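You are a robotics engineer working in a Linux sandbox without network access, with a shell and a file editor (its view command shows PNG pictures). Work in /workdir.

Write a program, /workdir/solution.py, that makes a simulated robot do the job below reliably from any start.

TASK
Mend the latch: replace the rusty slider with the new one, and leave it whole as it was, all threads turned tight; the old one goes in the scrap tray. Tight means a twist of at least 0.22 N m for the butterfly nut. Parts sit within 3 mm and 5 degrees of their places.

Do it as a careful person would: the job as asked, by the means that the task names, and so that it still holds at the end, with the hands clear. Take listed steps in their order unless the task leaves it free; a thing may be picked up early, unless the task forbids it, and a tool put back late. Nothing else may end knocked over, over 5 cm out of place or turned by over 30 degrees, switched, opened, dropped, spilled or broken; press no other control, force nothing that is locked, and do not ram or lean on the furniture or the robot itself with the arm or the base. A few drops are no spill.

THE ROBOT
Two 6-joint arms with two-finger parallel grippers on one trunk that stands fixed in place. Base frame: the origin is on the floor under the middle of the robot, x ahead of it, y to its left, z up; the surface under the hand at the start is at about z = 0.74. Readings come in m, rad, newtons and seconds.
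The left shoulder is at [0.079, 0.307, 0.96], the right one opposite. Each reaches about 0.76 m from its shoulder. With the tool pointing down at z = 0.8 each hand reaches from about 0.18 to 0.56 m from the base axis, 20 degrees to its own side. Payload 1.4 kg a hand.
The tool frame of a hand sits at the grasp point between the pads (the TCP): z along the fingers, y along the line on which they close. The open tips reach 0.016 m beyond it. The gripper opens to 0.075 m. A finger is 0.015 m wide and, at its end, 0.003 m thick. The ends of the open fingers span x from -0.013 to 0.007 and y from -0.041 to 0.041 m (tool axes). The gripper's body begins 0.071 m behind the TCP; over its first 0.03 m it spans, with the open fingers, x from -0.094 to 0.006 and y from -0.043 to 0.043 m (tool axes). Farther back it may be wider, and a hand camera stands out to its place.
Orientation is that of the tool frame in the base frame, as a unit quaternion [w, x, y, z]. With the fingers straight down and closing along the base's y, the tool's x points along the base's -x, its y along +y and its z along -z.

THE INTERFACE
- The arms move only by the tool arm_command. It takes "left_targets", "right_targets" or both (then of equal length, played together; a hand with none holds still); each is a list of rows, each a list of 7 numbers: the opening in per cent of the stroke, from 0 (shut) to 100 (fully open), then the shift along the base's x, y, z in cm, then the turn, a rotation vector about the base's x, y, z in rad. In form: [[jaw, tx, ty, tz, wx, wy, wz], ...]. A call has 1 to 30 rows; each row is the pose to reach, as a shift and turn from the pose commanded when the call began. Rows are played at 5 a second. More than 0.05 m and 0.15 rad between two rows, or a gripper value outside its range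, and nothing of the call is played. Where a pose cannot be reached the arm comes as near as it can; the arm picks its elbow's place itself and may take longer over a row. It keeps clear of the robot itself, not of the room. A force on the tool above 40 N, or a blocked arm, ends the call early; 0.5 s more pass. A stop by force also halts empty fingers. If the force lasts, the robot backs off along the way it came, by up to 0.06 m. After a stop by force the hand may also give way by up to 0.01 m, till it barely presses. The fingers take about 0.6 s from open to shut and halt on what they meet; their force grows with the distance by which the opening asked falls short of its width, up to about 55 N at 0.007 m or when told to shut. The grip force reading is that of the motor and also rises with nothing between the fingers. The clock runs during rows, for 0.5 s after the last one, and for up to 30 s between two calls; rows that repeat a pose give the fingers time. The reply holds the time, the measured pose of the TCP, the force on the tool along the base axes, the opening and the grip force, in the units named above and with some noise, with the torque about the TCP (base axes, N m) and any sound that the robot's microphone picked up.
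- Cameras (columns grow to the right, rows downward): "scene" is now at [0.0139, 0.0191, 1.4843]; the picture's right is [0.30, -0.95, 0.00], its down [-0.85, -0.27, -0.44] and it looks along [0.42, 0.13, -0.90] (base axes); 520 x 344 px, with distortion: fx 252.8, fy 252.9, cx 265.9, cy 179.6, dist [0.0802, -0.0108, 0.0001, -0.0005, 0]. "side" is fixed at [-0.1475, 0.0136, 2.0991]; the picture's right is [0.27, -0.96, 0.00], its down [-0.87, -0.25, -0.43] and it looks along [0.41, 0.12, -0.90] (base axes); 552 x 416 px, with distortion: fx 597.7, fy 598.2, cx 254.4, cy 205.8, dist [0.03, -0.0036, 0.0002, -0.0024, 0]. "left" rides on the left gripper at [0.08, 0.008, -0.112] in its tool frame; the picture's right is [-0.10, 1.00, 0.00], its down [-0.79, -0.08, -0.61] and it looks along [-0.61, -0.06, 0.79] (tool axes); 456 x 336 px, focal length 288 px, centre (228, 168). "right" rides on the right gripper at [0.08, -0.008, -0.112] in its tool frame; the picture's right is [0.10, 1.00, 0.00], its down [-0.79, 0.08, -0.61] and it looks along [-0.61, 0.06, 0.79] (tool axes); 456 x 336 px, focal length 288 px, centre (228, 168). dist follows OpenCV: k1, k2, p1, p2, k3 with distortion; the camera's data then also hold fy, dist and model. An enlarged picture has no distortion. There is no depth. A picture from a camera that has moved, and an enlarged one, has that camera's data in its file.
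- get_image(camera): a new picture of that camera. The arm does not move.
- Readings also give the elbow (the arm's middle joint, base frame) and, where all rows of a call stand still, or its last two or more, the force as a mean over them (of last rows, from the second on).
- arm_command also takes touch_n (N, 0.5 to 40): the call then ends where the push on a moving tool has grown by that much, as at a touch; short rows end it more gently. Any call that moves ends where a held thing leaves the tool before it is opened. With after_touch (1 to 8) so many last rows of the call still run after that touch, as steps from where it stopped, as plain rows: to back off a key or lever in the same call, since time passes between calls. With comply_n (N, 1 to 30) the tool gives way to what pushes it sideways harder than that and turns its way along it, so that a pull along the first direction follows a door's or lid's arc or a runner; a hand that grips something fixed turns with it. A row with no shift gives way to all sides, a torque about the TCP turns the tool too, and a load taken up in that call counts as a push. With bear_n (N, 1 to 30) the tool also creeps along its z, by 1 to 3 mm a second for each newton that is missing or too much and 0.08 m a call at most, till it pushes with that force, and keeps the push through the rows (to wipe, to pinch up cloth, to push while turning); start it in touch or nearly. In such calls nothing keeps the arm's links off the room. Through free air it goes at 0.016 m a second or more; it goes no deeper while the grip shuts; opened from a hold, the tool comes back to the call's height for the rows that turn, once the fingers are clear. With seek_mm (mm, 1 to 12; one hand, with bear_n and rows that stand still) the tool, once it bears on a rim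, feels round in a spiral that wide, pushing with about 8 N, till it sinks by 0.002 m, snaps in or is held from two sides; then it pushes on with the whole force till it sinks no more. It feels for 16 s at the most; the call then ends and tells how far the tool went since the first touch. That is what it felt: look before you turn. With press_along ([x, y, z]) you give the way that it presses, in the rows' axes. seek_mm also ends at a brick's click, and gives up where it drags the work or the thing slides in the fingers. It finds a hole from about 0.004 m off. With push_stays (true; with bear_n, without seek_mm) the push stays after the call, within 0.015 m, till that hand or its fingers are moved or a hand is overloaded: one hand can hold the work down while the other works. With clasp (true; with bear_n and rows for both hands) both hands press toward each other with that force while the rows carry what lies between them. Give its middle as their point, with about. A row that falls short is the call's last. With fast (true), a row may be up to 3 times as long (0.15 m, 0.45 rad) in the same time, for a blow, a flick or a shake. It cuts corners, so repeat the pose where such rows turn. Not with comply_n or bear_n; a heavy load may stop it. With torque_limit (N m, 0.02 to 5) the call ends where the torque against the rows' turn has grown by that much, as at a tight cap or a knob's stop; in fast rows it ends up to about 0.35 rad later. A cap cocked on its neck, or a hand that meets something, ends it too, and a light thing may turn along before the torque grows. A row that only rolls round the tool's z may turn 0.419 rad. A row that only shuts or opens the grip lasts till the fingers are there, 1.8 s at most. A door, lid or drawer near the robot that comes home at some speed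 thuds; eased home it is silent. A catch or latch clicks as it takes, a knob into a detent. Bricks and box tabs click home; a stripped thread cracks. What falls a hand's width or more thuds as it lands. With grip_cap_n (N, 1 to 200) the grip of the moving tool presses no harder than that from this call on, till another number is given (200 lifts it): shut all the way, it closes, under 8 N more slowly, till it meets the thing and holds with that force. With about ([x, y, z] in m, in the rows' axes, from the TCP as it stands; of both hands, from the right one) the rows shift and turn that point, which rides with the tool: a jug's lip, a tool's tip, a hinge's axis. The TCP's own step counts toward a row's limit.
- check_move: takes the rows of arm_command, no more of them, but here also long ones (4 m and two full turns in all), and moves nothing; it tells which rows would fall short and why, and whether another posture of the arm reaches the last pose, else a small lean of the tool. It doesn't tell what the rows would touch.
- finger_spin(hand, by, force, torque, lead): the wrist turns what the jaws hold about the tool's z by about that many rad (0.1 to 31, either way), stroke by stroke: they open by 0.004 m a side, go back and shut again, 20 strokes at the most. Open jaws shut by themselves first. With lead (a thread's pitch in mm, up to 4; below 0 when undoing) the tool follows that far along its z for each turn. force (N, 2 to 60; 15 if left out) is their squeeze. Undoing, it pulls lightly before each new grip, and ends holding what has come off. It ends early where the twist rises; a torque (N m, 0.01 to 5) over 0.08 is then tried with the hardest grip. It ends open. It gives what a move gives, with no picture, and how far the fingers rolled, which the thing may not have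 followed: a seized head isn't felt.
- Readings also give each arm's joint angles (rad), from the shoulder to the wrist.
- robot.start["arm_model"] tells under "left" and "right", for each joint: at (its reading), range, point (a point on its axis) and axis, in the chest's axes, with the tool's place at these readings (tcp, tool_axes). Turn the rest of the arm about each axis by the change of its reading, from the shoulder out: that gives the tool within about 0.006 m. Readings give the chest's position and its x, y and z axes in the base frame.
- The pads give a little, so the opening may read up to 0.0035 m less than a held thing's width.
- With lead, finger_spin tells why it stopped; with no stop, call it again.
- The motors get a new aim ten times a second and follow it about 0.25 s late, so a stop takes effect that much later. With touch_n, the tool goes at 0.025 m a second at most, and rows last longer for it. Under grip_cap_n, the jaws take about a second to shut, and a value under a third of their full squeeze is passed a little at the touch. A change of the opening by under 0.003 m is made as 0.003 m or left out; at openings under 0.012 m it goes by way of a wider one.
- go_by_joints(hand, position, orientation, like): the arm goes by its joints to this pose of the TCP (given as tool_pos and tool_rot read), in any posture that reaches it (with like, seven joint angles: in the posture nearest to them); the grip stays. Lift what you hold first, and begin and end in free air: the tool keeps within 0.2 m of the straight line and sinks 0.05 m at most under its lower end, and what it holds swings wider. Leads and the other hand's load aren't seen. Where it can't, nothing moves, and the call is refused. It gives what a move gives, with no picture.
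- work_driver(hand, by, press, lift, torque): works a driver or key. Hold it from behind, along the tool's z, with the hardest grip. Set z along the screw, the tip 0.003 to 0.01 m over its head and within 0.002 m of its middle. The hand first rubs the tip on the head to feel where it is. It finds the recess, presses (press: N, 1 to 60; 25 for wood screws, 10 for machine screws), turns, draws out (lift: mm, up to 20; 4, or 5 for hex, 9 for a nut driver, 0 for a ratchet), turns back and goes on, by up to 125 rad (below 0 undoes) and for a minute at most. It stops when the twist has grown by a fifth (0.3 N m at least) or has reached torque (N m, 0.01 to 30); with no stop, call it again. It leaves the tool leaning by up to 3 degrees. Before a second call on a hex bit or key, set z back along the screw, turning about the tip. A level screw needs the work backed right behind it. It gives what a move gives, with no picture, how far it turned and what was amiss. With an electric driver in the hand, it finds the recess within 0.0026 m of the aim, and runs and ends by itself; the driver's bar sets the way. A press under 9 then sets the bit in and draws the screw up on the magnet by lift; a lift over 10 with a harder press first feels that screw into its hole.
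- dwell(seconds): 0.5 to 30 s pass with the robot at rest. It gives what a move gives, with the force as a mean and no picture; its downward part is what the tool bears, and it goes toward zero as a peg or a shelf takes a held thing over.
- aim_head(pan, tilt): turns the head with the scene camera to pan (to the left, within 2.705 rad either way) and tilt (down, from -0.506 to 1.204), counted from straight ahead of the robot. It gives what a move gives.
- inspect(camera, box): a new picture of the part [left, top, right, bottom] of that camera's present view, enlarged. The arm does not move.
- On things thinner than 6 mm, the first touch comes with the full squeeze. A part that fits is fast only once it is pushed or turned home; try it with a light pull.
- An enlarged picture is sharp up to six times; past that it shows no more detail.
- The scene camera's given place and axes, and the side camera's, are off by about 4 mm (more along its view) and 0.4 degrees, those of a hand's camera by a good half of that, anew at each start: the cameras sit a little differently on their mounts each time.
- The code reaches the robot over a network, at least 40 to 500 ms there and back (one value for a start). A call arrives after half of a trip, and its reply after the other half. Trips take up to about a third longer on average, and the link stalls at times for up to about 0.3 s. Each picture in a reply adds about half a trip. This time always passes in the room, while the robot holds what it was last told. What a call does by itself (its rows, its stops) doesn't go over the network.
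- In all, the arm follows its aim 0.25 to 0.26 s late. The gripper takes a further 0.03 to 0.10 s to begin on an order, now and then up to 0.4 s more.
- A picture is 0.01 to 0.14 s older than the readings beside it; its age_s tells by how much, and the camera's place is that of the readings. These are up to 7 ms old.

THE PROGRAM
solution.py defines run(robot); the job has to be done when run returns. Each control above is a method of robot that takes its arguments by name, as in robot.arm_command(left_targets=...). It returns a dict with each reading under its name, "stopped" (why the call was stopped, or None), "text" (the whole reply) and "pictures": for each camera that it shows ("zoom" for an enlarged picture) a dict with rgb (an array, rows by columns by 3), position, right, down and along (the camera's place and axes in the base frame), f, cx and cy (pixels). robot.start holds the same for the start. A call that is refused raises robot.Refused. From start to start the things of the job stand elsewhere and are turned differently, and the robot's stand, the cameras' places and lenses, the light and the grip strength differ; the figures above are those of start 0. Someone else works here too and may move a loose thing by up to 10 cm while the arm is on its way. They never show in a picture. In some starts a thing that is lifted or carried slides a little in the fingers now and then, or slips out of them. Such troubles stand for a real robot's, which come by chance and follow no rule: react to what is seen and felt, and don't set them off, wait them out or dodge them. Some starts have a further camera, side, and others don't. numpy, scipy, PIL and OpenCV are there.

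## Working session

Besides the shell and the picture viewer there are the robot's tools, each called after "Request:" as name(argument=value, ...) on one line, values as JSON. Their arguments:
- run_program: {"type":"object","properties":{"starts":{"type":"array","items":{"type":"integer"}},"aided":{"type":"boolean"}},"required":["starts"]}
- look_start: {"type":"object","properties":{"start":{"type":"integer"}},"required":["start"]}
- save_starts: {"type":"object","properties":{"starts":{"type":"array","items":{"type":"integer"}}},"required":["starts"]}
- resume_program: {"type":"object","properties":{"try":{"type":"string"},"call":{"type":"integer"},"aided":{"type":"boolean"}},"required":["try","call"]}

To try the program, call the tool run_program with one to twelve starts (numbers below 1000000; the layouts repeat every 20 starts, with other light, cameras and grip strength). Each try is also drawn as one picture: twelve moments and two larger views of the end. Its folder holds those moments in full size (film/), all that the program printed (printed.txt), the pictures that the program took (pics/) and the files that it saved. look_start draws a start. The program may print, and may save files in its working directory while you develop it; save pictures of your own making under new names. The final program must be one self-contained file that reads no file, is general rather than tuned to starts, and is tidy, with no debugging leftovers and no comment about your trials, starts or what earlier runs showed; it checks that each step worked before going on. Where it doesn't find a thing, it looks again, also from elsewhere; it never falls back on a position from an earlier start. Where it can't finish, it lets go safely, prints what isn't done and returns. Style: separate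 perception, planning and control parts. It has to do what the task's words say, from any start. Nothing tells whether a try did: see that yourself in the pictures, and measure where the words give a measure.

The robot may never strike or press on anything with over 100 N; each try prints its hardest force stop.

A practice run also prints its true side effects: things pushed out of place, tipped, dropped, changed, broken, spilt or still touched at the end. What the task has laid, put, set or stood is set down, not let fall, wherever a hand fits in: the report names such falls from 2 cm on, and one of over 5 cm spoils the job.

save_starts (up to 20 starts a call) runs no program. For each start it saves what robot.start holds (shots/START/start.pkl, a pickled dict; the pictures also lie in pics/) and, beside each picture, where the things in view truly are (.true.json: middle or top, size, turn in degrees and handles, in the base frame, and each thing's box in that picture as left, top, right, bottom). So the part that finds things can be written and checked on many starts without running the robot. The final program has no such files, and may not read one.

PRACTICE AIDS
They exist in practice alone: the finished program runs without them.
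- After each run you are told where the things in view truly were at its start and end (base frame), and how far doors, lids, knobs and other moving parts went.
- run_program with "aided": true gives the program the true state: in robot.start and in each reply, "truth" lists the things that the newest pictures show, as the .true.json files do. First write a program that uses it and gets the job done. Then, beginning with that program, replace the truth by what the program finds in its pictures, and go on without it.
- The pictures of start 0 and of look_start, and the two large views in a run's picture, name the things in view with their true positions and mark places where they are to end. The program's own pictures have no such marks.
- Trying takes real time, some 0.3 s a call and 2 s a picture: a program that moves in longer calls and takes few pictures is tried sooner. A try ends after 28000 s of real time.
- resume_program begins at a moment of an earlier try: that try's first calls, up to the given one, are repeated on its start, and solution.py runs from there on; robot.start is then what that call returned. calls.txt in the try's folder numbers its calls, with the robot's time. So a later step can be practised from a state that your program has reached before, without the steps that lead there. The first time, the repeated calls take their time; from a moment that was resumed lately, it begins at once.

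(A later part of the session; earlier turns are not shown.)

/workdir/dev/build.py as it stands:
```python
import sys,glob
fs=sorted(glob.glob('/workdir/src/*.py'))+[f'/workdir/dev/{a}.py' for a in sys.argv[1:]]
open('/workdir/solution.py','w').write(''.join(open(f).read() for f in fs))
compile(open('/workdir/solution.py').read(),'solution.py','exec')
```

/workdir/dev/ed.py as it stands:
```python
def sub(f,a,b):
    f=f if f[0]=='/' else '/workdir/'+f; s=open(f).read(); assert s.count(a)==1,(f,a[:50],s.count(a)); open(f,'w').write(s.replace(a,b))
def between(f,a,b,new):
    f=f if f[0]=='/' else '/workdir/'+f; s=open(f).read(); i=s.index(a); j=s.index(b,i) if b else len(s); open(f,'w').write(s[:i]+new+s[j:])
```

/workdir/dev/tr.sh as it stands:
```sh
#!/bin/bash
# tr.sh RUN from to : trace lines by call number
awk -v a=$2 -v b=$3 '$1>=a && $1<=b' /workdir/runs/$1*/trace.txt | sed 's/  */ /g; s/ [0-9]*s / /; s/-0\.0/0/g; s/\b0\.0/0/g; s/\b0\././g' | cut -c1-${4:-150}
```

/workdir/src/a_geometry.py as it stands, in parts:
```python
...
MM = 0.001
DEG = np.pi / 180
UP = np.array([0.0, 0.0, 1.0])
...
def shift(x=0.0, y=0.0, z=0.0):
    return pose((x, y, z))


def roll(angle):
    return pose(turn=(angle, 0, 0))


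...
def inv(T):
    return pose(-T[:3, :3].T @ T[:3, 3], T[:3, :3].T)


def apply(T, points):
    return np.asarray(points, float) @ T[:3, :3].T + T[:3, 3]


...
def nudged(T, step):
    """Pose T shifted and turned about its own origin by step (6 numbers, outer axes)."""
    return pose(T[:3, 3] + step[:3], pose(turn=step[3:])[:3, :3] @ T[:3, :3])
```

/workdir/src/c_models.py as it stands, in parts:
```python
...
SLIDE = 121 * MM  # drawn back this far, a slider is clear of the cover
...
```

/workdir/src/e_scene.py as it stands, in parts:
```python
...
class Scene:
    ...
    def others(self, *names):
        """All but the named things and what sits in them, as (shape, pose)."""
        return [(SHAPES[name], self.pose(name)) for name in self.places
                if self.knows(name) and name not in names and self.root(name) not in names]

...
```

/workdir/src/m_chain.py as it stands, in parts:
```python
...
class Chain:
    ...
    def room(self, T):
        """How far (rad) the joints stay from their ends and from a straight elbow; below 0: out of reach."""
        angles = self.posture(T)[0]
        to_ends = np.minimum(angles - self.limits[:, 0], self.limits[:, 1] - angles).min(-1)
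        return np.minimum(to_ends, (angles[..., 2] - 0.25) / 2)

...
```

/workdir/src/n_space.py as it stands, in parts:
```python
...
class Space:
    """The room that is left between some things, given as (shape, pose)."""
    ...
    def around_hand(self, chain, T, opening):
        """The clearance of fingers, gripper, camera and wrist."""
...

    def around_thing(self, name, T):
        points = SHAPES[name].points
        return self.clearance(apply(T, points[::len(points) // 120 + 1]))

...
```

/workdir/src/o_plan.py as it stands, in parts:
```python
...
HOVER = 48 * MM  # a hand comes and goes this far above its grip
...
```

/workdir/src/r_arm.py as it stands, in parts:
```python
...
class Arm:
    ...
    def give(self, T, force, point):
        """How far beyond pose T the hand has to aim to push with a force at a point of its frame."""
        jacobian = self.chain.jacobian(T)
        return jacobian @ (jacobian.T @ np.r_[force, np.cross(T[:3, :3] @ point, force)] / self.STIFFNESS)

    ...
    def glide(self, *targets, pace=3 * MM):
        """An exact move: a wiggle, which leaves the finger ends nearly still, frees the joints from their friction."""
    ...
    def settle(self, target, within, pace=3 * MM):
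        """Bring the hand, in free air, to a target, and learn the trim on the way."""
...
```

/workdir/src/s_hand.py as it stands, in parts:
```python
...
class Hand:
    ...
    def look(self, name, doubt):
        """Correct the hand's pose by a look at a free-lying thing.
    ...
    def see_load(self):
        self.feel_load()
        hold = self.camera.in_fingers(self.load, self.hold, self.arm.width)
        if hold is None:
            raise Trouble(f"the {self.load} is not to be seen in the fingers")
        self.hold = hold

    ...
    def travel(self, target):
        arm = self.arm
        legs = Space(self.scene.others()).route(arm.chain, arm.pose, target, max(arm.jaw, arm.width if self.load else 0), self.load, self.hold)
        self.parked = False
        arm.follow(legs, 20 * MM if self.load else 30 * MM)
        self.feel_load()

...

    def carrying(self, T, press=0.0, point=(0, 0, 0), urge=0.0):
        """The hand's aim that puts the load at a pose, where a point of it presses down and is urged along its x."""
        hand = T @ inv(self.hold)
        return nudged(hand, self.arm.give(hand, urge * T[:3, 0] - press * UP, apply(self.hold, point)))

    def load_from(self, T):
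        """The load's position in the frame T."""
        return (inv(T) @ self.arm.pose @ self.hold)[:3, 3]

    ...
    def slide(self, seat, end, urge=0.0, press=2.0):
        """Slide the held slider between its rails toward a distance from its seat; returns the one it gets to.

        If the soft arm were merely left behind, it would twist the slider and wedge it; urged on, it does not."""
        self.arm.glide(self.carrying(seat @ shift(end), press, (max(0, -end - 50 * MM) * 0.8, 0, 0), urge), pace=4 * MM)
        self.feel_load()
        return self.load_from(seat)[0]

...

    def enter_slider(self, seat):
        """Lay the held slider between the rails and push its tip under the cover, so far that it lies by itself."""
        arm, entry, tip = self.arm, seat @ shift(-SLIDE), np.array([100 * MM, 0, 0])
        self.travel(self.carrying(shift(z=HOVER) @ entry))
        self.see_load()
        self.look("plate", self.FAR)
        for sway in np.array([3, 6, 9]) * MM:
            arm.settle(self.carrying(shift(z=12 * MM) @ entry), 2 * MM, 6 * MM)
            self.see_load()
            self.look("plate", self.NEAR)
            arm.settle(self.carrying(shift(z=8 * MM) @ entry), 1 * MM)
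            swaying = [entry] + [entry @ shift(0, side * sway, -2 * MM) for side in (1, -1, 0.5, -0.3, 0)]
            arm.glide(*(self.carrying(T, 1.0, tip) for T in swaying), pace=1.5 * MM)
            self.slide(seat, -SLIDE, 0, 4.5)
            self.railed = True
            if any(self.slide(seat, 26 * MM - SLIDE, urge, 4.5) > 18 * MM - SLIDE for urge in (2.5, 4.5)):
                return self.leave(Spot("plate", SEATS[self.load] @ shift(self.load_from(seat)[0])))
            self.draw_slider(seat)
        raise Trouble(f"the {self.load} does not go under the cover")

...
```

```bash
cd /workdir; cat > dev/t.py <<'EOF'
from ed import *
f='src/s_hand.py'
between(f,'    def carrying(self','    def load_from','''    def carrying(self, T, press=0.0, point=(0, 0, 0), urge=(0, 0)):
        """The hand's aim that puts the load at a pose, where a point of it presses down and is urged along its x and y."""
        hand = T @ inv(self.hold)
        return nudged(hand, self.arm.give(hand, T[:3, :2] @ urge - press * UP, apply(self.hold, point)))

''')
sub(f,"(max(0, -end - 50 * MM) * 0.8, 0, 0), urge), pace","(max(0, -end - 50 * MM) * 0.8, 0, 0), (urge, 0)), pace")
between(f,'    def enter_slider','            self.railed = True\n','''    def lay_slider(self, entry, urge):
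        """Lower the held slider between the rails with one edge first, urge that edge against its rail, and lay it flat."""
        arm, space, nose = self.arm, Space(self.scene.others("plate")), (75 * MM, 0, 0)

        def canted(side, y, z):
            return entry @ shift(0, side * y * MM, z * MM) @ roll(side * 7 * DEG)
        side = max((1, -1), key=lambda side: space.ease(arm.chain, self.carrying(canted(side, 0, 0)), arm.width))
        arm.settle(self.carrying(canted(side, 6, 10)), 1.5 * MM)
        arm.glide(self.carrying(canted(side, 6, 2.5), 1.5, nose), self.carrying(canted(side, 0, 2), 1.5, nose, (0, -side * urge)),
                  self.carrying(entry, 3, nose, (0, -side * urge)), pace=1.5 * MM)

    def enter_slider(self, seat):
        """Lay the held slider between the rails and push its tip under the cover, so far that it lies by itself."""
        entry = seat @ shift(-SLIDE)
        self.travel(self.carrying(shift(z=HOVER) @ entry))
        self.see_load()
        self.look("plate", self.FAR)
        for firmness in (2.5, 4, 5):
            self.arm.settle(self.carrying(shift(z=12 * MM) @ entry), 2 * MM, 6 * MM)
            self.see_load()
            self.look("plate", self.NEAR)
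            self.lay_slider(entry, firmness)
            self.slide(seat, -SLIDE, 0, 4.5)
''')
sub('src/n_space.py','''    def around_thing(self''','''    def ease(self, chain, T, opening):
        """About how far a hand could stray from a pose before it meets a thing or the end of its reach."""
        return min(self.around_hand(chain, T, opening), 0.15 * chain.room(T))

    def around_thing(self''')
EOF
cd dev; python3 t.py; cd ..; cd dev; time python3 mock.py 13 5 2>&1 | tail -20
```

```text
13 hol:lw60/0/-20> loc:lw24/0/10>holder pin:lw15/0/0>holder rus:lw6/90/-40>tray new:lw6/-90/0> new:lw6/90/0>plate pin:lw15/0/0>plate loc:lw24/0/10>plate The latch is mended.
    177 moves 633s cpu 8s
5 hol:lw60/0/0> loc:lw24/0/0>holder pin:lw15/0/0>holder rus:lw6/90/0> rus:lw6/90/-40>tray new:lw6/90/10>plate pin:lw15/0/0>plate loc:lw24/0/0>plate hol:lw60/0/0> The latch is mended.
    187 moves 652s cpu 8s
real	0m16.737s
user	0m16.238s
sys	0m0.608s
```

```bash
cd /workdir; sed -n 40,120p src/e_scene.py; cat dev/plan_t.py dev/srch.py
```

```text
                                              if carrier == name]

    def others(self, *names):
        """All but the named things and what sits in them, as (shape, pose)."""
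        return [(SHAPES[name], self.pose(name)) for name in self.places
                if self.knows(name) and name not in names and self.root(name) not in names]

    def astray(self, name):
        """Whether a part neither sits in a carrier nor is a slider flat on the table."""
        T = self.pose(name)
        return not self.carrier(name) and (name in PEGS or abs(T[2, 3] - TABLE) + tilt_of(T) > 1e-4)

    def at_home(self, name):
        return self.carrier(name) == "plate" and norm(gap(self.places[name][1], SEATS[name])[:3]) < 2.5 * MM

    def seats(self, name):
        """The (carrier, place) pairs at which a part may sit, the expected one first."""
        seats = [self.places[name]] if self.carrier(name) else []
        if name in PEGS:
            seats += [(carrier, places[name] @ shift(z=z)) for z in (0, 12 * MM) for carrier, places in (("plate", SEATS), ("holder", HOLES))]
        elif name in self.last and self.knows("plate"):
            x = (inv(self.pose("plate") @ SEATS[name]) @ self.last[name])[0, 3]
            seats.append(("plate", SEATS[name] @ shift(np.clip(x, 10 * MM - SLIDE, 0))))
        return [(carrier, place) for carrier, place in seats if self.knows(carrier)]

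    def measure(self, name, carrier, place, view, eye, covers=()):
        """The fit, in a carrier's frame, of a part near a place in it."""
        back = inv(self.pose(carrier))
        covers = [(shape, back @ T) for shape, T in [*covers, *self.others(name)]]
        return Fit(view, back @ eye, self.group(name), place, PLAY["hole" if name in PEGS else carrier], covers=covers)


class Search:
    """Finds a part that has slipped, and may stand, lean or lie on anything."""

    def __init__(self, scene, name):
        self.scene, self.name, self.shape = scene, name, SHAPES[name]
        self.space = Space(scene.others(name))

    def attitudes(self, rough=None):
        """The turns to try: all likely ones, or those that may have passed for a rough pose."""
        if self.name in PEGS:
            return [spin(yaw) @ pitch(tilt) for tilt in np.array([0, 20, 40, 60, 80, 95, 115, 135, 180]) * DEG
                    for yaw in np.linspace(0, 2 * np.pi, int(23.5 * np.sin(tilt)) + 1, endpoint=False)]
        if rough is None:
            return [spin(yaw * DEG) for yaw in range(0, 360, 4)]
        turns = np.array(list(itertools.product((0, 180), range(-6, 7, 3), (-13, 0, 13), (-18, 0, 18)))) * DEG
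        return [spin(yaw_of(rough) + way + yaw) @ pitch(nod) @ roll(heel) for way, yaw, nod, heel in turns]

    def landed(self, T, eye):
        """The pose T, moved along the line of sight to where the part first rests on something."""
        ray, points = unit(apply(T, self.shape.middle) - eye[:3, 3]), apply(T, np.vstack([self.shape.points, np.zeros(3)]))
        to_table = (TABLE - points[:, 2].min()) / ray[2]
        way = to_table + 60 * MM / ray[2]
        while way < to_table:
            room = self.space.clearance(points + way * ray + UP * MM) + 1 * MM
            if room < 0.2 * MM:
                return shift(*(way + 1.8 * MM / ray[2]) * ray) @ T
            way += room
        return shift(*to_table * ray) @ T

    def guesses(self, view, eye, attitudes, middle, reach):
        """Poses with the part's middle within reach of a point, the likeliest first."""
        scale, found = apply(inv(eye), middle)[2] / view.f, []
        reach = int(reach / scale)
        for turn in attitudes:
            T = shift(*middle) @ turn @ shift(*-self.shape.middle)
            _, pixels, normals = outline_in(view, inv(eye) @ T, *visible_edges(view, [(self.shape, np.eye(4))], inv(eye) @ T, spacing=4.0))
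            scores = edge_scores(view, pixels, normals, reach) * np.minimum(1, 1.5 * colour_scores(view, self.name, inv(eye) @ T, reach))
            for v, u in np.argwhere((scores >= cv2.dilate(scores, np.ones((21, 21)))) & (scores > max(0.25, 0.6 * scores.max()))):
                found.append((scores[v, u], shift(*eye[:3, :2] @ (u - reach, v - reach) * scale) @ T))
        return [T for _, T in sorted(found, key=lambda item: -item[0])]

    def fit(self, view, eye, guesses, spread, covers=()):
        """The (quality, pose) of the best of the fits from several guesses."""
        fits = [Fit(view, eye, [(self.shape, np.eye(4))], T, spread, apply(T, self.shape.middle), covers) for T in guesses]
        return max(((min(fit.quality, 1.6 * fit.weakest), fit.pose) for fit in fits), key=lambda item: item[0], default=(0.0, None))


class Chart(View):
    """Views from one point, merged into one that looks straight down: rows run along x, columns along y."""
from lib import *
st=pickle.load(open('/workdir/shots/0/start.pkl','rb'))
chains={s:Chain(st['arm_model'][s],frame(st['chest position'],st['chest axes'])) for s in('left','right')}
def mkscene(P):
    sc=Scene()
    for n,T in P.items(): sc.put(n,T)
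    h=P['second leaflet'][:3,3]-(.219,-.57,0)
    sc.ground=np.outer(Chart.XS>max(.2,h[0]-.24),(Chart.YS<h[1]+.24)&(Chart.YS>h[1]-.94)).astype('u1')
    return sc
def gname(g): return f"w{g.width*1000:.0f}/{yaw_of(g.pose)/DEG:.0f}/{rotvec(spin(-yaw_of(g.pose))@g.pose)[1]/DEG:.0f}"
def sim(P):
    sc=mkscene(P); pl=Planner(sc,chains); out=[]; at={s:c.parked for s,c in chains.items()}
    def go(side,T,op,load=None,hold=None):
        o='left' if side=='right' else 'right'
        if not np.allclose(at[o],chains[o].parked): Space(sc.others()).route(chains[o],at[o],chains[o].parked,.04); at[o]=chains[o].parked
        Space(sc.others()).route(chains[side],at[side],T,op,load,hold); at[side]=T
    G=pl.holder_goals()
    if G:
        s,g,sp=pl.next_move('holder',G); out.append('H%.0f'%(norm(gap(sc.pose('holder'),sp.place)[:3])*1000)); sc.put('holder',sp.place)
    for name,car in (('lock','holder'),('pin','holder'),('rusty slider','tray'),('new slider','plate'),('pin','plate'),(NUTS[0],0),(NUTS[1],0),('lock','plate')):
        try:
            if not car: s,g=pl.choose_grip(name); continue
            for k in range(5):
                if sc.carrier(name)==car: break
                s,g,sp=pl.next_move(name,pl.goals(name,car))
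                A=pl.poses(name,Spot(*sc.places[name])); B=pl.poses(name,sp)
                if not (name in PEGS and car=='plate'): out.append(f"{name[:3]}:{s[0]}{gname(g)}"+('' if sp.carrier else '>(%.0f,%.0f,%.0f)'%(*sp.place[:2,3]*100,yaw_of(sp.place)/DEG))+'r%.2f'%min(chains[s].room(np.vstack([A,B])@g.pose)))
                go(s,shift(z=HOVER)@A[0]@g.pose,g.opening); sc.take(name); at[s]=A[-1]@g.pose
                go(s,B[-1]@g.pose,g.width,name,inv(g.pose)); sc.put(name,sp.place,sp.carrier); at[s]=shift(z=HOVER)@B[0]@g.pose
        except Trouble as t:
            out.append(f'!!{name}:{str(t)[:12]}'); sp=pl.goals(name,car)[0]; sc.put(name,sp.place,car)
    return out
if __name__=='__main__':
    print(chains['left'].knuckle,chains['left'].wrist,chains['left'].limits/DEG,chains['left'].base*1000)
    for s in map(int,sys.argv[1:]):
        t=time.time(); print(s,*sim(layout(s)),'%.0fs'%(time.time()-t),flush=True)
from plan_t import *
cv2.setNumThreads(1)
C=pickle.load(open('/tmp/cases.pkl','rb'))
def setup(c):
    sc=Scene(); sc.places=dict(c['places']); fk=Fake.__new__(Fake); fk.L=c['pics']; fk.start={'pictures':{'scene':0}}
    lk=Lookout(fk,sc); lk.go_to(lk.posts[0]); a,lk.chart=(Chart([View(e['pic']) for e in P[:7]]) for P in (c['first'],c['pics'])); lk.chart.compare(a); return lk
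Q=[]
_m=Search.fit
def m(s,*a): f=_m(s,*a); Q.append('%.0f'%(100*f[0])); return f
Search.fit=m
if __name__=='__main__':
  plan='p' in sys.argv
  for k in [int(a) for a in sys.argv[1:] if a!='p']:
    c=C[k]; lk=setup(c); n=c['name']; t=time.time(); sc=lk.scene; sc.last[n]=c['T']; Q.clear()
    if not lk.find(n): print(k,n,'NOT FOUND',*Q); continue
    T=sc.pose(n); sc.ground=lk.chart.ground(sc.others()); t1=time.time()-t
    pl=Planner(sc,chains); car={'rusty slider':'tray','new slider':'plate'}.get(n,'holder'); out=[]; at=sc.carrier(n) or ''
    try:
        while plan and sc.carrier(n)!=car:
            s,g,sp=pl.next_move(n,pl.goals(n,car)); out.append(s[0]+gname(g)+' c%.0f'%(1000*Space(sc.others(n)).around_hand(chains[s],sc.pose(n)@g.pose,g.opening))); sc.put(n,sp.place,sp.carrier)
    except Trouble as e: out.append('!!')
    mid=apply(T,SHAPES[n].middle); print(k,n[:3],at,*Q,np.rint((mid-c['t']['centre'])*1000).astype(int),'%.0f/%d'%(tilt_of(T)/DEG,c['t']['tilt']),*out,'%.0f+%.0fs'%(t1,time.time()-t-t1),flush=True)
```

```bash
cd /workdir/dev; (python3 plan_t.py $(seq 0 19) > /tmp/plan.txt 2>&1 &); timeout 560 python3 srch.py p 33 34 36 37 46 2>&1 | tail; sleep 30; cut -c1-230 /tmp/plan.txt | tail -22
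```

```text
33 loc  54 54 15 13 52 [-2  0 -1] 96/102 lw24/0/-95 c3 lw24/0/-55 c19 10+18s
34 pin  61 [ 5 10  0] 118/119 !! 4+161s
36 loc  70 69 39 49 69 [1 0 2] 0/0 lw24/-75/0 c30 9+0s
37 rus  59 15 19 41 16 [ -2 -12   0] 5/7 lw6/90/0 c22 lw6/-90/0 c15 16+1s
46 loc  57 29 42 15 16 [-4  7  1] 81/83 lw24/180/60 c8 lw24/0/-55 c19 9+33s
 [ -88.    88. ]
 [-118.   118. ]] [ 60.  299.9   0. ]
0 loc:lw24/0/0r0.33 pin:lw15/0/0r0.35 rus:lw6/90/0>(32,57,50)r0.50 rus:lw6/-90/-20r0.25 new:rw6/90/0>(40,-1,-30)r0.37 new:lw6/90/0r0.32 6s
1 H10 loc:lw24/0/0r0.33 pin:lw15/0/0r0.34 rus:lw6/90/-10>(30,54,-120)r0.46 rus:lw6/-90/0r0.29 new:lw6/-90/0>(42,2,-40)r0.57 new:lw6/90/-10r0.56 6s
2 H10 loc:lw24/0/0r0.35 pin:lw15/0/0r0.47 rus:lw6/90/0>(26,-3,100)r0.28 rus:rw6/-90/10r0.47 new:lw6/90/-40r0.31 6s
3 loc:lw24/0/-30r0.35 pin:lw15/75/10r0.29 rus:lw6/90/0>(36,60,50)r0.51 rus:lw6/-90/-20r0.29 new:rw6/90/0>(38,2,-30)r0.31 new:lw6/90/0r0.35 4s
4 loc:lw24/15/-30r0.39 pin:lw15/75/10r0.29 rus:lw6/90/-30r0.29 new:lw30/180/-15>(38,3,-150)r0.49 new:lw6/90/-10r0.36 4s
5 H35 loc:lw24/0/0r0.32 pin:lw15/0/0r0.45 rus:lw6/90/0>(26,60,-90)r0.34 rus:lw6/90/-40r0.32 new:lw6/90/10r0.53 4s
6 loc:lw24/0/-30r0.38 pin:lw15/0/10r0.26 rus:lw6/90/-10>(34,-6,-90)r0.36 rus:rw6/90/0r0.34 new:rw6/90/0>(42,-6,-40)r0.38 new:lw6/90/-10r0.36 5s
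7 loc:lw24/0/0r0.35 pin:lw15/0/0r0.50 rus:lw6/90/-40r0.32 new:lw30/0/0>(30,62,60)r0.46 new:lw6/90/0r0.47 5s
8 loc:lw24/0/-30r0.38 pin:lw15/0/10r0.26 rus:lw6/90/0>(34,5,-90)r0.51 rus:rw6/90/-30r0.28 new:rw30/180/-15>(36,-1,-80)r0.41 new:lw6/90/0r0.51 6s
9 loc:lw24/0/0r0.33 pin:lw15/0/0r0.35 rus:lw6/90/10r0.17 new:lw6/90/-30r0.29 4s
10 loc:lw24/0/0r0.40 pin:lw15/0/0r0.33 rus:lw6/90/0>(36,71,20)r0.41 rus:lw6/90/-20r0.29 new:lw30/0/15>(32,3,-130)r0.44 new:lw6/90/-10r0.64 7s
11 loc:lw24/165/-20r0.26 pin:lw15/0/0r0.28 rus:lw6/90/-30r0.26 new:lw6/90/-10r0.36 3s
12 loc:lw24/75/10r0.29 pin:lw15/0/0r0.35 rus:lw6/90/0>(30,60,60)r0.44 rus:lw6/-90/0r0.34 new:lw6/90/-10r0.11 5s
13 H21 loc:lw24/0/10r0.26 pin:lw15/0/0r0.33 rus:lw6/90/-40r0.31 new:lw6/-90/0>(30,6,120)r0.42 new:lw6/90/0r0.39 5s
14 H40 loc:lw24/0/0r0.35 pin:lw15/15/0r0.42 rus:lw6/90/10r0.27 new:lw30/0/0>(36,0,-40)r0.39 new:lw6/90/0r0.51 6s
15 loc:lw24/0/0r0.33 pin:lw15/0/0r0.35 rus:lw6/90/0>(34,39,-170)r0.50 rus:lw6/-90/-30r0.31 new:rw30/180/-15>(34,-6,-170)r0.46 new:lw6/90/-20r0.31 7s
16 loc:lw24/0/0r0.43 pin:lw15/0/0r0.58 rus:lw6/90/-20>(36,-10,-150)r0.28 rus:rw6/-90/0r0.37 new:rw6/-90/10>(32,-7,-140)r0.41 new:lw6/90/-10r0.38 7s
17 loc:lw24/0/-20r0.32 pin:lw15/0/0r0.32 rus:lw6/90/0>(40,38,-170)r0.42 rus:lw6/-90/-30r0.38 new:lw6/-90/0>(40,38,10)r0.47 new:lw6/90/0r0.62 7s
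18 H11 loc:lw24/0/10r0.25 pin:lw15/0/0r0.34 rus:lw6/90/0>(30,-1,-90)r0.40 rus:rw6/90/0r0.30 new:rw6/90/0>(40,-7,-40)r0.47 new:lw6/90/0r0.40 5s
19 loc:lw24/0/-30r0.35 pin:lw15/75/10r0.29 rus:lw6/90/0>(30,-15,-90)r0.43 rus:rw6/90/0r0.64 new:lw6/-90/0>(38,3,-30)r0.59 new:lw6/90/0r0.39 4s
```

```bash
cd /workdir; python3 dev/build.py x_base x_log; rm -rf old/src_029; cp -r src old/src_029; df -h /workdir | tail -1; du -sh runs
```

```text
/dev/vda        252G  8.4G   73G  11% /
5.6G	runs
```

Request:
run_program(starts=[137,139,129,122,125,134,132,121,127,135,136,123])

```text
start 137: the program ran to its end; ended at 781 s after 298 calls; force stops 0; side effects: none; picture: runs/029_start137/film.png
truly, at the start (base frame, m): latch plate middle [0.416, 0.172, 0.759], turned -83.0 degrees; slider middle [0.384, -0.052, 0.757], turned -10.0 degrees; latch cover middle [0.42, 0.132, 0.775], turned -83.0 degrees; stop pin middle [0.412, 0.2, 0.765], turned -83.0 degrees; butterfly nut middle [0.369, 0.126, 0.78], turned -83.0 degrees; butterfly nut middle [0.472, 0.138, 0.78], turned -83.0 degrees; cylinder lock middle [0.42, 0.132, 0.776], turned -83.0 degrees; rusty slider middle [0.418, 0.152, 0.775], turned -83.0 degrees; scrap top [0.434, -0.158, 0.744], turned -94.0 degrees; scrap tray middle [0.434, -0.158, 0.752], turned -94.0 degrees; lock holder middle [0.49, 0.53, 0.76], turned -90.0 degrees; latch leaflet middle [0.681, 0.444, 0.873], turned -92.0 degrees
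truly, at the end (base frame, m): latch plate middle [0.416, 0.172, 0.759], turned -83.0 degrees; slider middle [0.418, 0.152, 0.775], turned -83.0 degrees; latch cover middle [0.42, 0.132, 0.775], turned -83.0 degrees; stop pin middle [0.412, 0.2, 0.765], turned -82.0 degrees; butterfly nut middle [0.369, 0.126, 0.78], turned -110.0 degrees; butterfly nut middle [0.472, 0.138, 0.78], turned -110.0 degrees; cylinder lock middle [0.42, 0.132, 0.776], turned -83.0 degrees; rusty slider middle [0.439, -0.156, 0.761], turned -4.0 degrees; scrap top [0.434, -0.158, 0.744], turned -94.0 degrees
The latch is mended.
real 1120s

start 139: the program ran to its end; ended at 874 s after 295 calls; force stops 0; side effects: none; picture: runs/029_start139/film.png
truly, at the start (base frame, m): latch plate middle [0.409, 0.266, 0.759], turned -74.0 degrees; slider middle [0.389, 0.008, 0.757], turned -5.0 degrees; latch cover middle [0.42, 0.227, 0.775], turned -74.0 degrees; stop pin middle [0.402, 0.292, 0.765], turned -74.0 degrees; butterfly nut middle [0.37, 0.213, 0.78], turned -74.0 degrees; butterfly nut middle [0.47, 0.241, 0.78], turned -74.0 degrees; cylinder lock middle [0.42, 0.227, 0.776], turned -74.0 degrees; rusty slider middle [0.415, 0.246, 0.775], turned -74.0 degrees; scrap top [0.463, -0.122, 0.744], turned -84.0 degrees; scrap tray middle [0.463, -0.122, 0.752], turned -84.0 degrees; lock holder middle [0.49, 0.58, 0.76], turned -90.0 degrees
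truly, at the end (base frame, m): latch plate middle [0.409, 0.266, 0.759], turned -74.0 degrees; slider middle [0.415, 0.246, 0.775], turned -74.0 degrees; latch cover middle [0.42, 0.227, 0.775], turned -74.0 degrees; stop pin middle [0.402, 0.292, 0.765], turned -75.0 degrees; butterfly nut middle [0.37, 0.213, 0.78], turned -101.0 degrees; butterfly nut middle [0.47, 0.241, 0.78], turned -101.0 degrees; cylinder lock middle [0.42, 0.227, 0.776], turned -73.0 degrees; rusty slider middle [0.47, -0.123, 0.761], turned 5.0 degrees; scrap top [0.463, -0.122, 0.744], turned -84.0 degrees
The latch is mended.
real 1165s

start 129: the program ran to its end; ended at 761 s after 298 calls; force stops 0; side effects: none; picture: runs/029_start129/film.png
truly, at the start (base frame, m): latch plate middle [0.404, 0.218, 0.759], turned -82.0 degrees; slider middle [0.415, -0.036, 0.757], turned -164.0 degrees; latch cover middle [0.409, 0.178, 0.775], turned -82.0 degrees; stop pin middle [0.4, 0.246, 0.765], turned -82.0 degrees; butterfly nut middle [0.358, 0.171, 0.78], turned -82.0 degrees; butterfly nut middle [0.461, 0.186, 0.78], turned -82.0 degrees; cylinder lock middle [0.409, 0.178, 0.776], turned -82.0 degrees; rusty slider middle [0.406, 0.198, 0.775], turned -82.0 degrees; scrap top [0.398, -0.199, 0.744], turned -116.0 degrees; scrap tray middle [0.398, -0.199, 0.752], turned -116.0 degrees; lock holder middle [0.44, 0.53, 0.76], turned -90.0 degrees; latch leaflet middle [0.633, 0.412, 0.873], turned -91.0 degrees; radio leaflet middle [0.659, -0.04, 0.873], turned 90.0 degrees
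truly, at the end (base frame, m): latch plate middle [0.404, 0.218, 0.759], turned -82.0 degrees; slider middle [0.407, 0.198, 0.775], turned -82.0 degrees; latch cover middle [0.409, 0.178, 0.775], turned -82.0 degrees; stop pin middle [0.4, 0.246, 0.765], turned -83.0 degrees; butterfly nut middle [0.358, 0.171, 0.78], turned -112.0 degrees; butterfly nut middle [0.461, 0.186, 0.78], turned -106.0 degrees; cylinder lock middle [0.409, 0.178, 0.776], turned -82.0 degrees; rusty slider middle [0.403, -0.207, 0.761], turned -34.0 degrees; scrap top [0.398, -0.199, 0.744], turned -116.0 degrees; lock holder middle [0.44, 0.528, 0.76], turned -90.0 degrees
Trouble in standing the lock in the holder: the fingers have missed the lock.
The latch is mended.
real 1105s

start 122: the program ran to its end; ended at 750 s after 290 calls; force stops 0; side effects: none; picture: runs/029_start122/film.png
truly, at the start (base frame, m): latch plate middle [0.393, 0.186, 0.759], turned -82.0 degrees; slider middle [0.422, -0.077, 0.757], turned -165.0 degrees; latch cover middle [0.399, 0.146, 0.775], turned -82.0 degrees; stop pin middle [0.389, 0.213, 0.765], turned -82.0 degrees; butterfly nut middle [0.347, 0.138, 0.78], turned -82.0 degrees; butterfly nut middle [0.45, 0.154, 0.78], turned -82.0 degrees; cylinder lock middle [0.399, 0.146, 0.776], turned -82.0 degrees; rusty slider middle [0.396, 0.166, 0.775], turned -82.0 degrees; scrap top [0.367, -0.245, 0.744], turned -88.0 degrees; lock holder middle [0.44, 0.43, 0.76], turned -90.0 degrees; scrap tray middle [0.367, -0.245, 0.752], turned -88.0 degrees; latch leaflet middle [0.636, 0.298, 0.873], turned -90.0 degrees
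truly, at the end (base frame, m): latch plate middle [0.393, 0.186, 0.759], turned -82.0 degrees; slider middle [0.396, 0.166, 0.775], turned -82.0 degrees; latch cover middle [0.399, 0.146, 0.775], turned -82.0 degrees; stop pin middle [0.389, 0.213, 0.765], turned -81.0 degrees; butterfly nut middle [0.347, 0.138, 0.78], turned -109.0 degrees; butterfly nut middle [0.45, 0.154, 0.78], turned -109.0 degrees; cylinder lock middle [0.399, 0.146, 0.776], turned -81.0 degrees; rusty slider middle [0.354, -0.245, 0.761], turned -178.0 degrees; scrap top [0.367, -0.245, 0.744], turned -88.0 degrees; lock holder middle [0.451, 0.431, 0.76], turned -90.0 degrees
The latch is mended.
real 1033s

start 125: the program ran to its end; ended at 731 s after 279 calls; force stops 0; side effects: none; picture: runs/029_start125/film.png
truly, at the start (base frame, m): latch plate middle [0.306, 0.298, 0.759], turned -92.0 degrees; slider middle [0.33, 0.038, 0.757], turned -49.0 degrees; latch cover middle [0.305, 0.258, 0.775], turned -92.0 degrees; stop pin middle [0.307, 0.326, 0.765], turned -92.0 degrees; butterfly nut middle [0.253, 0.26, 0.78], turned -92.0 degrees; butterfly nut middle [0.356, 0.256, 0.78], turned -92.0 degrees; cylinder lock middle [0.305, 0.258, 0.776], turned -92.0 degrees; rusty slider middle [0.305, 0.278, 0.775], turned -92.0 degrees; scrap top [0.32, -0.142, 0.744], turned -100.0 degrees; scrap tray middle [0.32, -0.142, 0.752], turned -100.0 degrees; lock holder middle [0.39, 0.53, 0.76], turned -90.0 degrees; latch leaflet middle [0.573, 0.448, 0.873], turned -94.0 degrees; radio leaflet middle [0.609, -0.04, 0.873], turned 90.0 degrees
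truly, at the end (base frame, m): latch plate middle [0.306, 0.298, 0.759], turned -92.0 degrees; slider middle [0.305, 0.279, 0.775], turned -92.0 degrees; latch cover middle [0.305, 0.258, 0.775], turned -92.0 degrees; stop pin middle [0.307, 0.326, 0.765], turned -92.0 degrees; butterfly nut middle [0.253, 0.261, 0.78], turned -123.0 degrees; butterfly nut middle [0.357, 0.256, 0.78], turned -119.0 degrees; cylinder lock middle [0.305, 0.258, 0.776], turned -92.0 degrees; rusty slider middle [0.316, -0.138, 0.761], turned 171.0 degrees; scrap top [0.32, -0.142, 0.744], turned -100.0 degrees; lock holder middle [0.399, 0.558, 0.76], turned -89.0 degrees
The latch is mended.
real 1013s

start 134: the program ran to its end; ended at 852 s after 297 calls; force stops 0; side effects: none; picture: runs/029_start134/film.png
truly, at the start (base frame, m): latch plate middle [0.317, 0.307, 0.759], turned -108.0 degrees; slider middle [0.325, 0.075, 0.757], turned 6.0 degrees; latch cover middle [0.305, 0.269, 0.775], turned -108.0 degrees; stop pin middle [0.326, 0.333, 0.765], turned -108.0 degrees; butterfly nut middle [0.255, 0.285, 0.78], turned -108.0 degrees; butterfly nut middle [0.354, 0.253, 0.78], turned -108.0 degrees; cylinder lock middle [0.305, 0.269, 0.776], turned -108.0 degrees; rusty slider middle [0.311, 0.288, 0.775], turned -108.0 degrees; scrap top [0.359, -0.141, 0.744], turned -120.0 degrees; scrap tray middle [0.359, -0.141, 0.752], turned -120.0 degrees; lock holder middle [0.39, 0.53, 0.76], turned -90.0 degrees; latch leaflet middle [0.575, 0.419, 0.873], turned -90.0 degrees; radio leaflet middle [0.609, -0.04, 0.873], turned 90.0 degrees
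truly, at the end (base frame, m): latch plate middle [0.317, 0.307, 0.759], turned -108.0 degrees; slider middle [0.311, 0.288, 0.775], turned -108.0 degrees; latch cover middle [0.305, 0.269, 0.775], turned -108.0 degrees; stop pin middle [0.326, 0.334, 0.765], turned -107.0 degrees; butterfly nut middle [0.255, 0.285, 0.78], turned -141.0 degrees; butterfly nut middle [0.354, 0.253, 0.78], turned -135.0 degrees; cylinder lock middle [0.305, 0.269, 0.776], turned -109.0 degrees; rusty slider middle [0.367, -0.147, 0.761], turned -38.0 degrees; scrap top [0.359, -0.141, 0.744], turned -120.0 degrees; lock holder middle [0.39, 0.53, 0.76], turned -89.0 degrees
The latch is mended.
real 1158s

start 132: the program ran to its end; ended at 713 s after 272 calls; force stops 0; side effects: none; picture: runs/029_start132/film.png
truly, at the start (base frame, m): latch plate middle [0.352, 0.314, 0.759], turned -85.0 degrees; slider middle [0.399, 0.07, 0.757], turned 154.0 degrees; latch cover middle [0.355, 0.274, 0.775], turned -85.0 degrees; stop pin middle [0.349, 0.341, 0.765], turned -85.0 degrees; butterfly nut middle [0.303, 0.269, 0.78], turned -85.0 degrees; butterfly nut middle [0.407, 0.278, 0.78], turned -85.0 degrees; cylinder lock middle [0.355, 0.274, 0.776], turned -85.0 degrees; rusty slider middle [0.354, 0.294, 0.775], turned -85.0 degrees; scrap top [0.374, -0.112, 0.744], turned -109.0 degrees; scrap tray middle [0.374, -0.112, 0.752], turned -109.0 degrees; lock holder middle [0.44, 0.58, 0.76], turned -90.0 degrees; latch leaflet middle [0.622, 0.522, 0.873], turned -90.0 degrees; radio leaflet middle [0.659, 0.01, 0.873], turned 90.0 degrees
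truly, at the end (base frame, m): latch plate middle [0.352, 0.314, 0.759], turned -85.0 degrees; slider middle [0.353, 0.293, 0.775], turned -85.0 degrees; latch cover middle [0.355, 0.274, 0.775], turned -85.0 degrees; stop pin middle [0.349, 0.341, 0.765], turned -86.0 degrees; butterfly nut middle [0.303, 0.269, 0.78], turned -112.0 degrees; butterfly nut middle [0.407, 0.278, 0.78], turned -112.0 degrees; cylinder lock middle [0.355, 0.274, 0.776], turned -85.0 degrees; rusty slider middle [0.381, -0.118, 0.761], turned -27.0 degrees; scrap top [0.374, -0.112, 0.744], turned -109.0 degrees; lock holder middle [0.439, 0.579, 0.76], turned -91.0 degrees
The latch is mended.
real 989s

start 121: the program ran to its end; ended at 781 s after 295 calls; force stops 0; side effects: none; picture: runs/029_start121/film.png
truly, at the start (base frame, m): latch plate middle [0.384, 0.278, 0.759], turned -84.0 degrees; slider middle [0.367, 0.053, 0.757], turned -10.0 degrees; latch cover middle [0.388, 0.238, 0.775], turned -84.0 degrees; stop pin middle [0.381, 0.306, 0.765], turned -84.0 degrees; butterfly nut middle [0.336, 0.233, 0.78], turned -84.0 degrees; butterfly nut middle [0.44, 0.244, 0.78], turned -84.0 degrees; cylinder lock middle [0.388, 0.238, 0.776], turned -84.0 degrees; rusty slider middle [0.386, 0.258, 0.775], turned -84.0 degrees; scrap top [0.378, -0.121, 0.744], turned -108.0 degrees; lock holder middle [0.44, 0.53, 0.76], turned -90.0 degrees; scrap tray middle [0.378, -0.121, 0.752], turned -108.0 degrees; latch leaflet middle [0.628, 0.461, 0.873], turned -92.0 degrees; radio leaflet middle [0.659, -0.04, 0.873], turned 90.0 degrees
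truly, at the end (base frame, m): latch plate middle [0.384, 0.278, 0.759], turned -84.0 degrees; slider middle [0.386, 0.259, 0.775], turned -84.0 degrees; latch cover middle [0.388, 0.238, 0.775], turned -84.0 degrees; stop pin middle [0.381, 0.306, 0.765], turned -84.0 degrees; butterfly nut middle [0.336, 0.233, 0.78], turned -111.0 degrees; butterfly nut middle [0.44, 0.244, 0.78], turned -111.0 degrees; cylinder lock middle [0.388, 0.238, 0.776], turned -84.0 degrees; rusty slider middle [0.386, -0.121, 0.761], turned -19.0 degrees; scrap top [0.378, -0.121, 0.744], turned -108.0 degrees; lock holder middle [0.447, 0.529, 0.76], turned -90.0 degrees
The latch is mended.
real 1082s

start 127: the program ran to its end; ended at 832 s after 308 calls; force stops 0; side effects: none; picture: runs/029_start127/film.png
truly, at the start (base frame, m): latch plate middle [0.376, 0.26, 0.759], turned -88.0 degrees; slider middle [0.321, -0.017, 0.757], turned -14.0 degrees; latch cover middle [0.378, 0.22, 0.775], turned -88.0 degrees; stop pin middle [0.375, 0.288, 0.765], turned -88.0 degrees; butterfly nut middle [0.326, 0.218, 0.78], turned -88.0 degrees; butterfly nut middle [0.43, 0.222, 0.78], turned -88.0 degrees; cylinder lock middle [0.378, 0.22, 0.776], turned -88.0 degrees; rusty slider middle [0.377, 0.24, 0.775], turned -88.0 degrees; scrap top [0.345, -0.134, 0.744], turned -95.0 degrees; scrap tray middle [0.345, -0.134, 0.752], turned -95.0 degrees; lock holder middle [0.39, 0.53, 0.76], turned -90.0 degrees; latch leaflet middle [0.591, 0.42, 0.873], turned -90.0 degrees; radio leaflet middle [0.609, -0.04, 0.873], turned 90.0 degrees
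truly, at the end (base frame, m): latch plate middle [0.376, 0.26, 0.759], turned -88.0 degrees; slider middle [0.377, 0.241, 0.775], turned -88.0 degrees; latch cover middle [0.377, 0.22, 0.775], turned -88.0 degrees; stop pin middle [0.375, 0.288, 0.765], turned -88.0 degrees; butterfly nut middle [0.325, 0.219, 0.78], turned -115.0 degrees; butterfly nut middle [0.429, 0.222, 0.78], turned -113.0 degrees; cylinder lock middle [0.377, 0.22, 0.776], turned -89.0 degrees; rusty slider middle [0.336, -0.135, 0.761], turned -176.0 degrees; scrap top [0.345, -0.134, 0.744], turned -95.0 degrees; lock holder middle [0.39, 0.529, 0.76], turned -90.0 degrees
Trouble in scrapping the rusty slider: the left arm stopped in row 9 (left hand): the held thing left the tool; the commanded pose is now the measured one.
The latch is mended.
real 1196s

start 135: the program ran to its end; ended at 791 s after 296 calls; force stops 0; side effects: none; picture: runs/029_start135/film.png
truly, at the start (base frame, m): latch plate middle [0.387, 0.169, 0.759], turned -104.0 degrees; slider middle [0.436, -0.044, 0.757], turned -173.0 degrees; latch cover middle [0.378, 0.13, 0.775], turned -104.0 degrees; stop pin middle [0.394, 0.196, 0.765], turned -104.0 degrees; butterfly nut middle [0.327, 0.142, 0.78], turned -104.0 degrees; butterfly nut middle [0.429, 0.118, 0.78], turned -104.0 degrees; cylinder lock middle [0.378, 0.13, 0.776], turned -104.0 degrees; rusty slider middle [0.383, 0.15, 0.775], turned -104.0 degrees; scrap top [0.408, -0.199, 0.744], turned -98.0 degrees; scrap tray middle [0.408, -0.199, 0.752], turned -98.0 degrees; lock holder middle [0.44, 0.53, 0.76], turned -90.0 degrees; latch leaflet middle [0.636, 0.399, 0.873], turned -91.0 degrees; radio leaflet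 middle [0.659, -0.04, 0.873], turned 90.0 degrees
truly, at the end (base frame, m): latch plate middle [0.387, 0.169, 0.759], turned -104.0 degrees; slider middle [0.383, 0.15, 0.775], turned -104.0 degrees; latch cover middle [0.378, 0.13, 0.775], turned -104.0 degrees; stop pin middle [0.394, 0.196, 0.765], turned -104.0 degrees; butterfly nut middle [0.328, 0.142, 0.78], turned -133.0 degrees; butterfly nut middle [0.429, 0.118, 0.78], turned -130.0 degrees; cylinder lock middle [0.378, 0.13, 0.776], turned -102.0 degrees; rusty slider middle [0.415, -0.201, 0.761], turned -7.0 degrees; scrap top [0.408, -0.199, 0.744], turned -97.0 degrees; lock holder middle [0.437, 0.527, 0.76], turned -91.0 degrees
The latch is mended.
real 1095s

start 136: the program ran to its end; ended at 830 s after 298 calls; force stops 0; side effects: none; picture: runs/029_start136/film.png
truly, at the start (base frame, m): latch plate middle [0.337, 0.196, 0.759], turned -88.0 degrees; slider middle [0.338, -0.056, 0.757], turned 29.0 degrees; latch cover middle [0.338, 0.156, 0.775], turned -88.0 degrees; stop pin middle [0.335, 0.224, 0.765], turned -88.0 degrees; butterfly nut middle [0.286, 0.153, 0.78], turned -88.0 degrees; butterfly nut middle [0.39, 0.158, 0.78], turned -88.0 degrees; cylinder lock middle [0.338, 0.156, 0.776], turned -88.0 degrees; rusty slider middle [0.337, 0.176, 0.775], turned -88.0 degrees; scrap top [0.359, -0.222, 0.744], turned -78.0 degrees; scrap tray middle [0.359, -0.222, 0.752], turned -78.0 degrees; latch leaflet middle [0.574, 0.364, 0.873], turned -88.0 degrees; lock holder middle [0.39, 0.48, 0.76], turned -90.0 degrees; radio leaflet middle [0.609, -0.09, 0.873], turned 90.0 degrees
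truly, at the end (base frame, m): latch plate middle [0.337, 0.196, 0.759], turned -88.0 degrees; slider middle [0.337, 0.176, 0.775], turned -88.0 degrees; latch cover middle [0.338, 0.156, 0.775], turned -88.0 degrees; stop pin middle [0.335, 0.224, 0.765], turned -88.0 degrees; butterfly nut middle [0.286, 0.154, 0.78], turned -117.0 degrees; butterfly nut middle [0.39, 0.158, 0.78], turned -114.0 degrees; cylinder lock middle [0.338, 0.156, 0.776], turned -88.0 degrees; rusty slider middle [0.365, -0.22, 0.761], turned 11.0 degrees; scrap top [0.359, -0.222, 0.744], turned -78.0 degrees; lock holder middle [0.39, 0.48, 0.76], turned -89.0 degrees
The latch is mended.
real 1109s

start 123: the program ran to its end; ended at 748 s after 291 calls; force stops 0; side effects: none; picture: runs/029_start123/film.png
truly, at the start (base frame, m): latch plate middle [0.408, 0.293, 0.759], turned -73.0 degrees; slider middle [0.472, 0.045, 0.757], turned 29.0 degrees; latch cover middle [0.419, 0.255, 0.775], turned -73.0 degrees; stop pin middle [0.4, 0.32, 0.765], turned -73.0 degrees; butterfly nut middle [0.369, 0.24, 0.78], turned -73.0 degrees; butterfly nut middle [0.469, 0.27, 0.78], turned -73.0 degrees; cylinder lock middle [0.419, 0.255, 0.776], turned -73.0 degrees; rusty slider middle [0.414, 0.274, 0.775], turned -73.0 degrees; scrap top [0.451, -0.136, 0.744], turned -104.0 degrees; scrap tray middle [0.451, -0.136, 0.752], turned -104.0 degrees; lock holder middle [0.49, 0.58, 0.76], turned -90.0 degrees
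truly, at the end (base frame, m): latch plate middle [0.408, 0.293, 0.759], turned -73.0 degrees; slider middle [0.413, 0.275, 0.775], turned -74.0 degrees; latch cover middle [0.419, 0.255, 0.775], turned -73.0 degrees; stop pin middle [0.4, 0.32, 0.765], turned -73.0 degrees; butterfly nut middle [0.369, 0.24, 0.78], turned -103.0 degrees; butterfly nut middle [0.469, 0.27, 0.78], turned -97.0 degrees; cylinder lock middle [0.419, 0.255, 0.776], turned -72.0 degrees; rusty slider middle [0.457, -0.138, 0.761], turned -14.0 degrees; scrap top [0.451, -0.136, 0.744], turned -104.0 degrees
The latch is mended.
real 1080s
```

```bash
cd /workdir; for f in runs/029_*/trace.txt; do echo $f $(grep -c "lay_slider z" $f); grep -A2 "lay_slider z" $f | head -3 | cut -c1-120; done; dev/tr.sh 029_start129 15 45 150
```

```text
runs/029_start121/trace.txt 1
158 437s     lay_slider z25 off [19.8 0.5 6.3][-0.7 -4.6 2.2] F [2 -0 -2] w6.8
159 442s     slide z27 off [3.8 -6.7 4.5][-2.1 -1.3 0.3] F [1 -0 -1] w6.8
161 448s     slide z25 off [7.6 0.8 4.9][0.1 -1.7 0.3] F [-1 -0 -1] w6.8
runs/029_start122/trace.txt 1
149 406s     lay_slider z11 off [32.4 4.4 20.3][-0.7 -7.2 1.7] F [2 1 3] w6.8
150 410s     slide z18 off [20.4 -2.5 13.4][-1.7 -4.7 0.2] F [0 -1 2] w6.8
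152 417s     slide z17 off [22.6 4.7 14.8][0.3 -5.1 1.1] F [-1 1 0] w6.8
runs/029_start123/trace.txt 1
151 406s     lay_slider z26 off [17.4 0.8 7.7][-0.2 -4.1 2.2] F [2 2 1] w6.7
152 411s     slide z25 off [0.1 -8.6 9.2][-2.4 -0.8 0.4] F [-0 -0 2] w6.7
154 418s     slide z24 off [-4.0 19.0 11.5][2.3 -0.1 -0.3] F [-2 7 4] w6.7
runs/029_start125/trace.txt 1
143 392s     lay_slider z29 off [10.2 -4.0 1.9][-0.9 -2.7 1.9] F [2 -0 -1] w6.6
144 397s     slide z25 off [-6.5 -8.4 5.6][-2.4 1.1 -0.5] F [-0 0 1] w6.6
146 404s     slide z24 off [-1.6 1.1 6.0][0.1 0.5 -0.5] F [0 1 -0] w6.6
runs/029_start127/trace.txt 1
169 464s     lay_slider z27 off [16.3 -4.4 5.7][-1.4 -4.0 2.0] F [1 -0 -0] w6.7
170 469s     slide z26 off [-1.6 -9.0 6.5][-2.6 0.0 0.0] F [0 0 1] w6.7
172 476s     slide z25 off [2.1 -0.3 7.0][-0.3 -0.4 -0.1] F [-0 1 1] w6.7
runs/029_start129/trace.txt 1
151 391s     lay_slider z18 off [28.5 3.1 16.4][-0.7 -6.3 1.4] F [0 -0 3] w6.8
152 396s     slide z25 off [15.3 -5.5 9.9][-2.2 -3.3 -0.1] F [-0 -1 2] w6.8
154 403s     slide z22 off [18.3 5.0 12.8][0.8 -4.1 0.6] F [1 1 1] w6.8
runs/029_start132/trace.txt 1
136 381s     lay_slider z24 off [15.2 -2.0 5.2][-0.9 -3.7 1.7] F [2 -0 1] w6.7
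137 386s     slide z23 off [-1.6 -8.3 6.3][-2.4 -0.0 -0.2] F [0 -0 1] w6.7
139 393s     slide z21 off [2.6 2.3 7.3][0.2 -0.6 -0.3] F [-1 1 1] w6.7
runs/029_start134/trace.txt 1
146 445s     lay_slider z26 off [8.9 -6.8 5.6][-1.5 -2.3 1.9] F [-1 -2 1] w6.6
147 450s     slide z24 off [-5.3 -6.3 7.5][-1.5 1.1 -0.2] F [1 1 1] w6.6
149 457s     slide z22 off [3.4 5.0 9.4][0.9 -0.8 -0.0] F [2 0 3] w6.6
runs/029_start135/trace.txt 1
156 436s     lay_slider z24 off [16.1 -8.1 5.8][-2.2 -3.8 2.0] F [-1 -1 0] w6.7
157 441s     slide z23 off [-1.1 -8.0 6.7][-2.4 -0.0 0.0] F [-3 0 0] w6.7
159 447s     slide z22 off [4.3 0.8 7.3][-0.2 -1.0 0.1] F [2 2 -1] w6.7
runs/029_start136/trace.txt 1
158 472s     lay_slider z33 off [-14.5 -9.9 -1.6][-2.3 2.8 -2.2] F [-3 -0 -1] w6.7
159 477s     slide z28 off [4.8 -7.4 3.3][-2.3 -1.2 0.4] F [-0 -0 -1] w6.7
161 484s     slide z27 off [9.1 0.3 3.3][-0.3 -2.0 0.5] F [1 -2 -2] w6.7
runs/029_start137/trace.txt 1
154 414s     lay_slider z25 off [20.1 -4.4 6.2][-1.5 -4.5 2.3] F [2 -0 1] w6.6
155 419s     slide z24 off [1.4 -9.6 7.7][-2.8 -0.4 0.2] F [-0 -0 2] w6.6
157 426s     slide z23 off [1.2 0.2 7.9][-0.6 -0.2 -0.0] F [2 2 2] w6.6
runs/029_start139/trace.txt 1
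152 463s     lay_slider z24 off [18.6 0.4 6.3][-0.2 -4.4 2.5] F [1 0 1] w6.8
153 469s     slide z23 off [2.2 -6.6 7.8][-2.1 -0.9 0.2] F [2 0 2] w6.8
155 476s     slide z22 off [2.2 2.4 8.0][0.2 -0.7 -0.0] F [1 2 2] w6.8
16 examine plate .66 [409 228 740] [0 0 -82]
17 examine tray .75 [401 -188 740] [0 0 -26]
18 examine first leaflet .69 [665 -30 740] [0 0 180]
19 examine second leaflet .79 [639 425 740] [0 0 -1]
20 examine holder .74 [447 543 740] [0 0 -0]
21 fit find_seated plate q0.67 w0.62 n3117 [.1 0 .2][.4 -.1 0]
21 fit measure rusty slider q0.73 w0.66 n287 [.3 .2 0][0 0 0]
21 seated rusty slider plate True col0.66
22 examine new slider .62 [419 -26 740] [-0 -0 -164]
23 fit find_seated plate q0.66 w0.61 n2796 [.2 .1 .1][.3 -.1 0]
23 fit measure lock q0.80 w0.79 n167 [.1 .1 .1][0 0 0]
23 seated lock plate True col0.86
24 fit find_seated plate q0.68 w0.67 n2644 [.7 .5 -.7][.6 -.1 .1]
24 fit measure pin q0.64 w0.54 n44 [0 0 .2][0 0 0]
24 seated pin plate True col1.00
24 MOVE lock left w24/0/0 holder [26 0 5] 135
26 travel left [414 189 836] off [-4.6 -.2 3.2][-.1 .7 .7] trim [0 0 0][0 0 0]
27 fit locate plate q0.63 w0.57 n1289 [-2.7 -9.4 -2.5][1.7 1.0 -1.2]
28 settle z67 off [-1.0 1.2 -1.8][.3 .3 .1] F [-0 0 -0] w40.0
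29 fit locate plate q0.63 w0.57 n1319 [-.2 -.4 .5][0 0 .1]
30 centre_on z48 off [-1.3 .2 -2.1][.2 .3 0] F [1 0 -0] w40.0
31 TROUBLE the fingers have missed the lock
31 SURVEY
31 FREE_HANDS
37 travel left [98 517 990] off [2.0 -.8 -3.7][-.8 .1 -.4] trim [.4 -.4 .6][-.1 -.1 0]
45 examine plate .66 [409 228 740] [0 0 -82]
```

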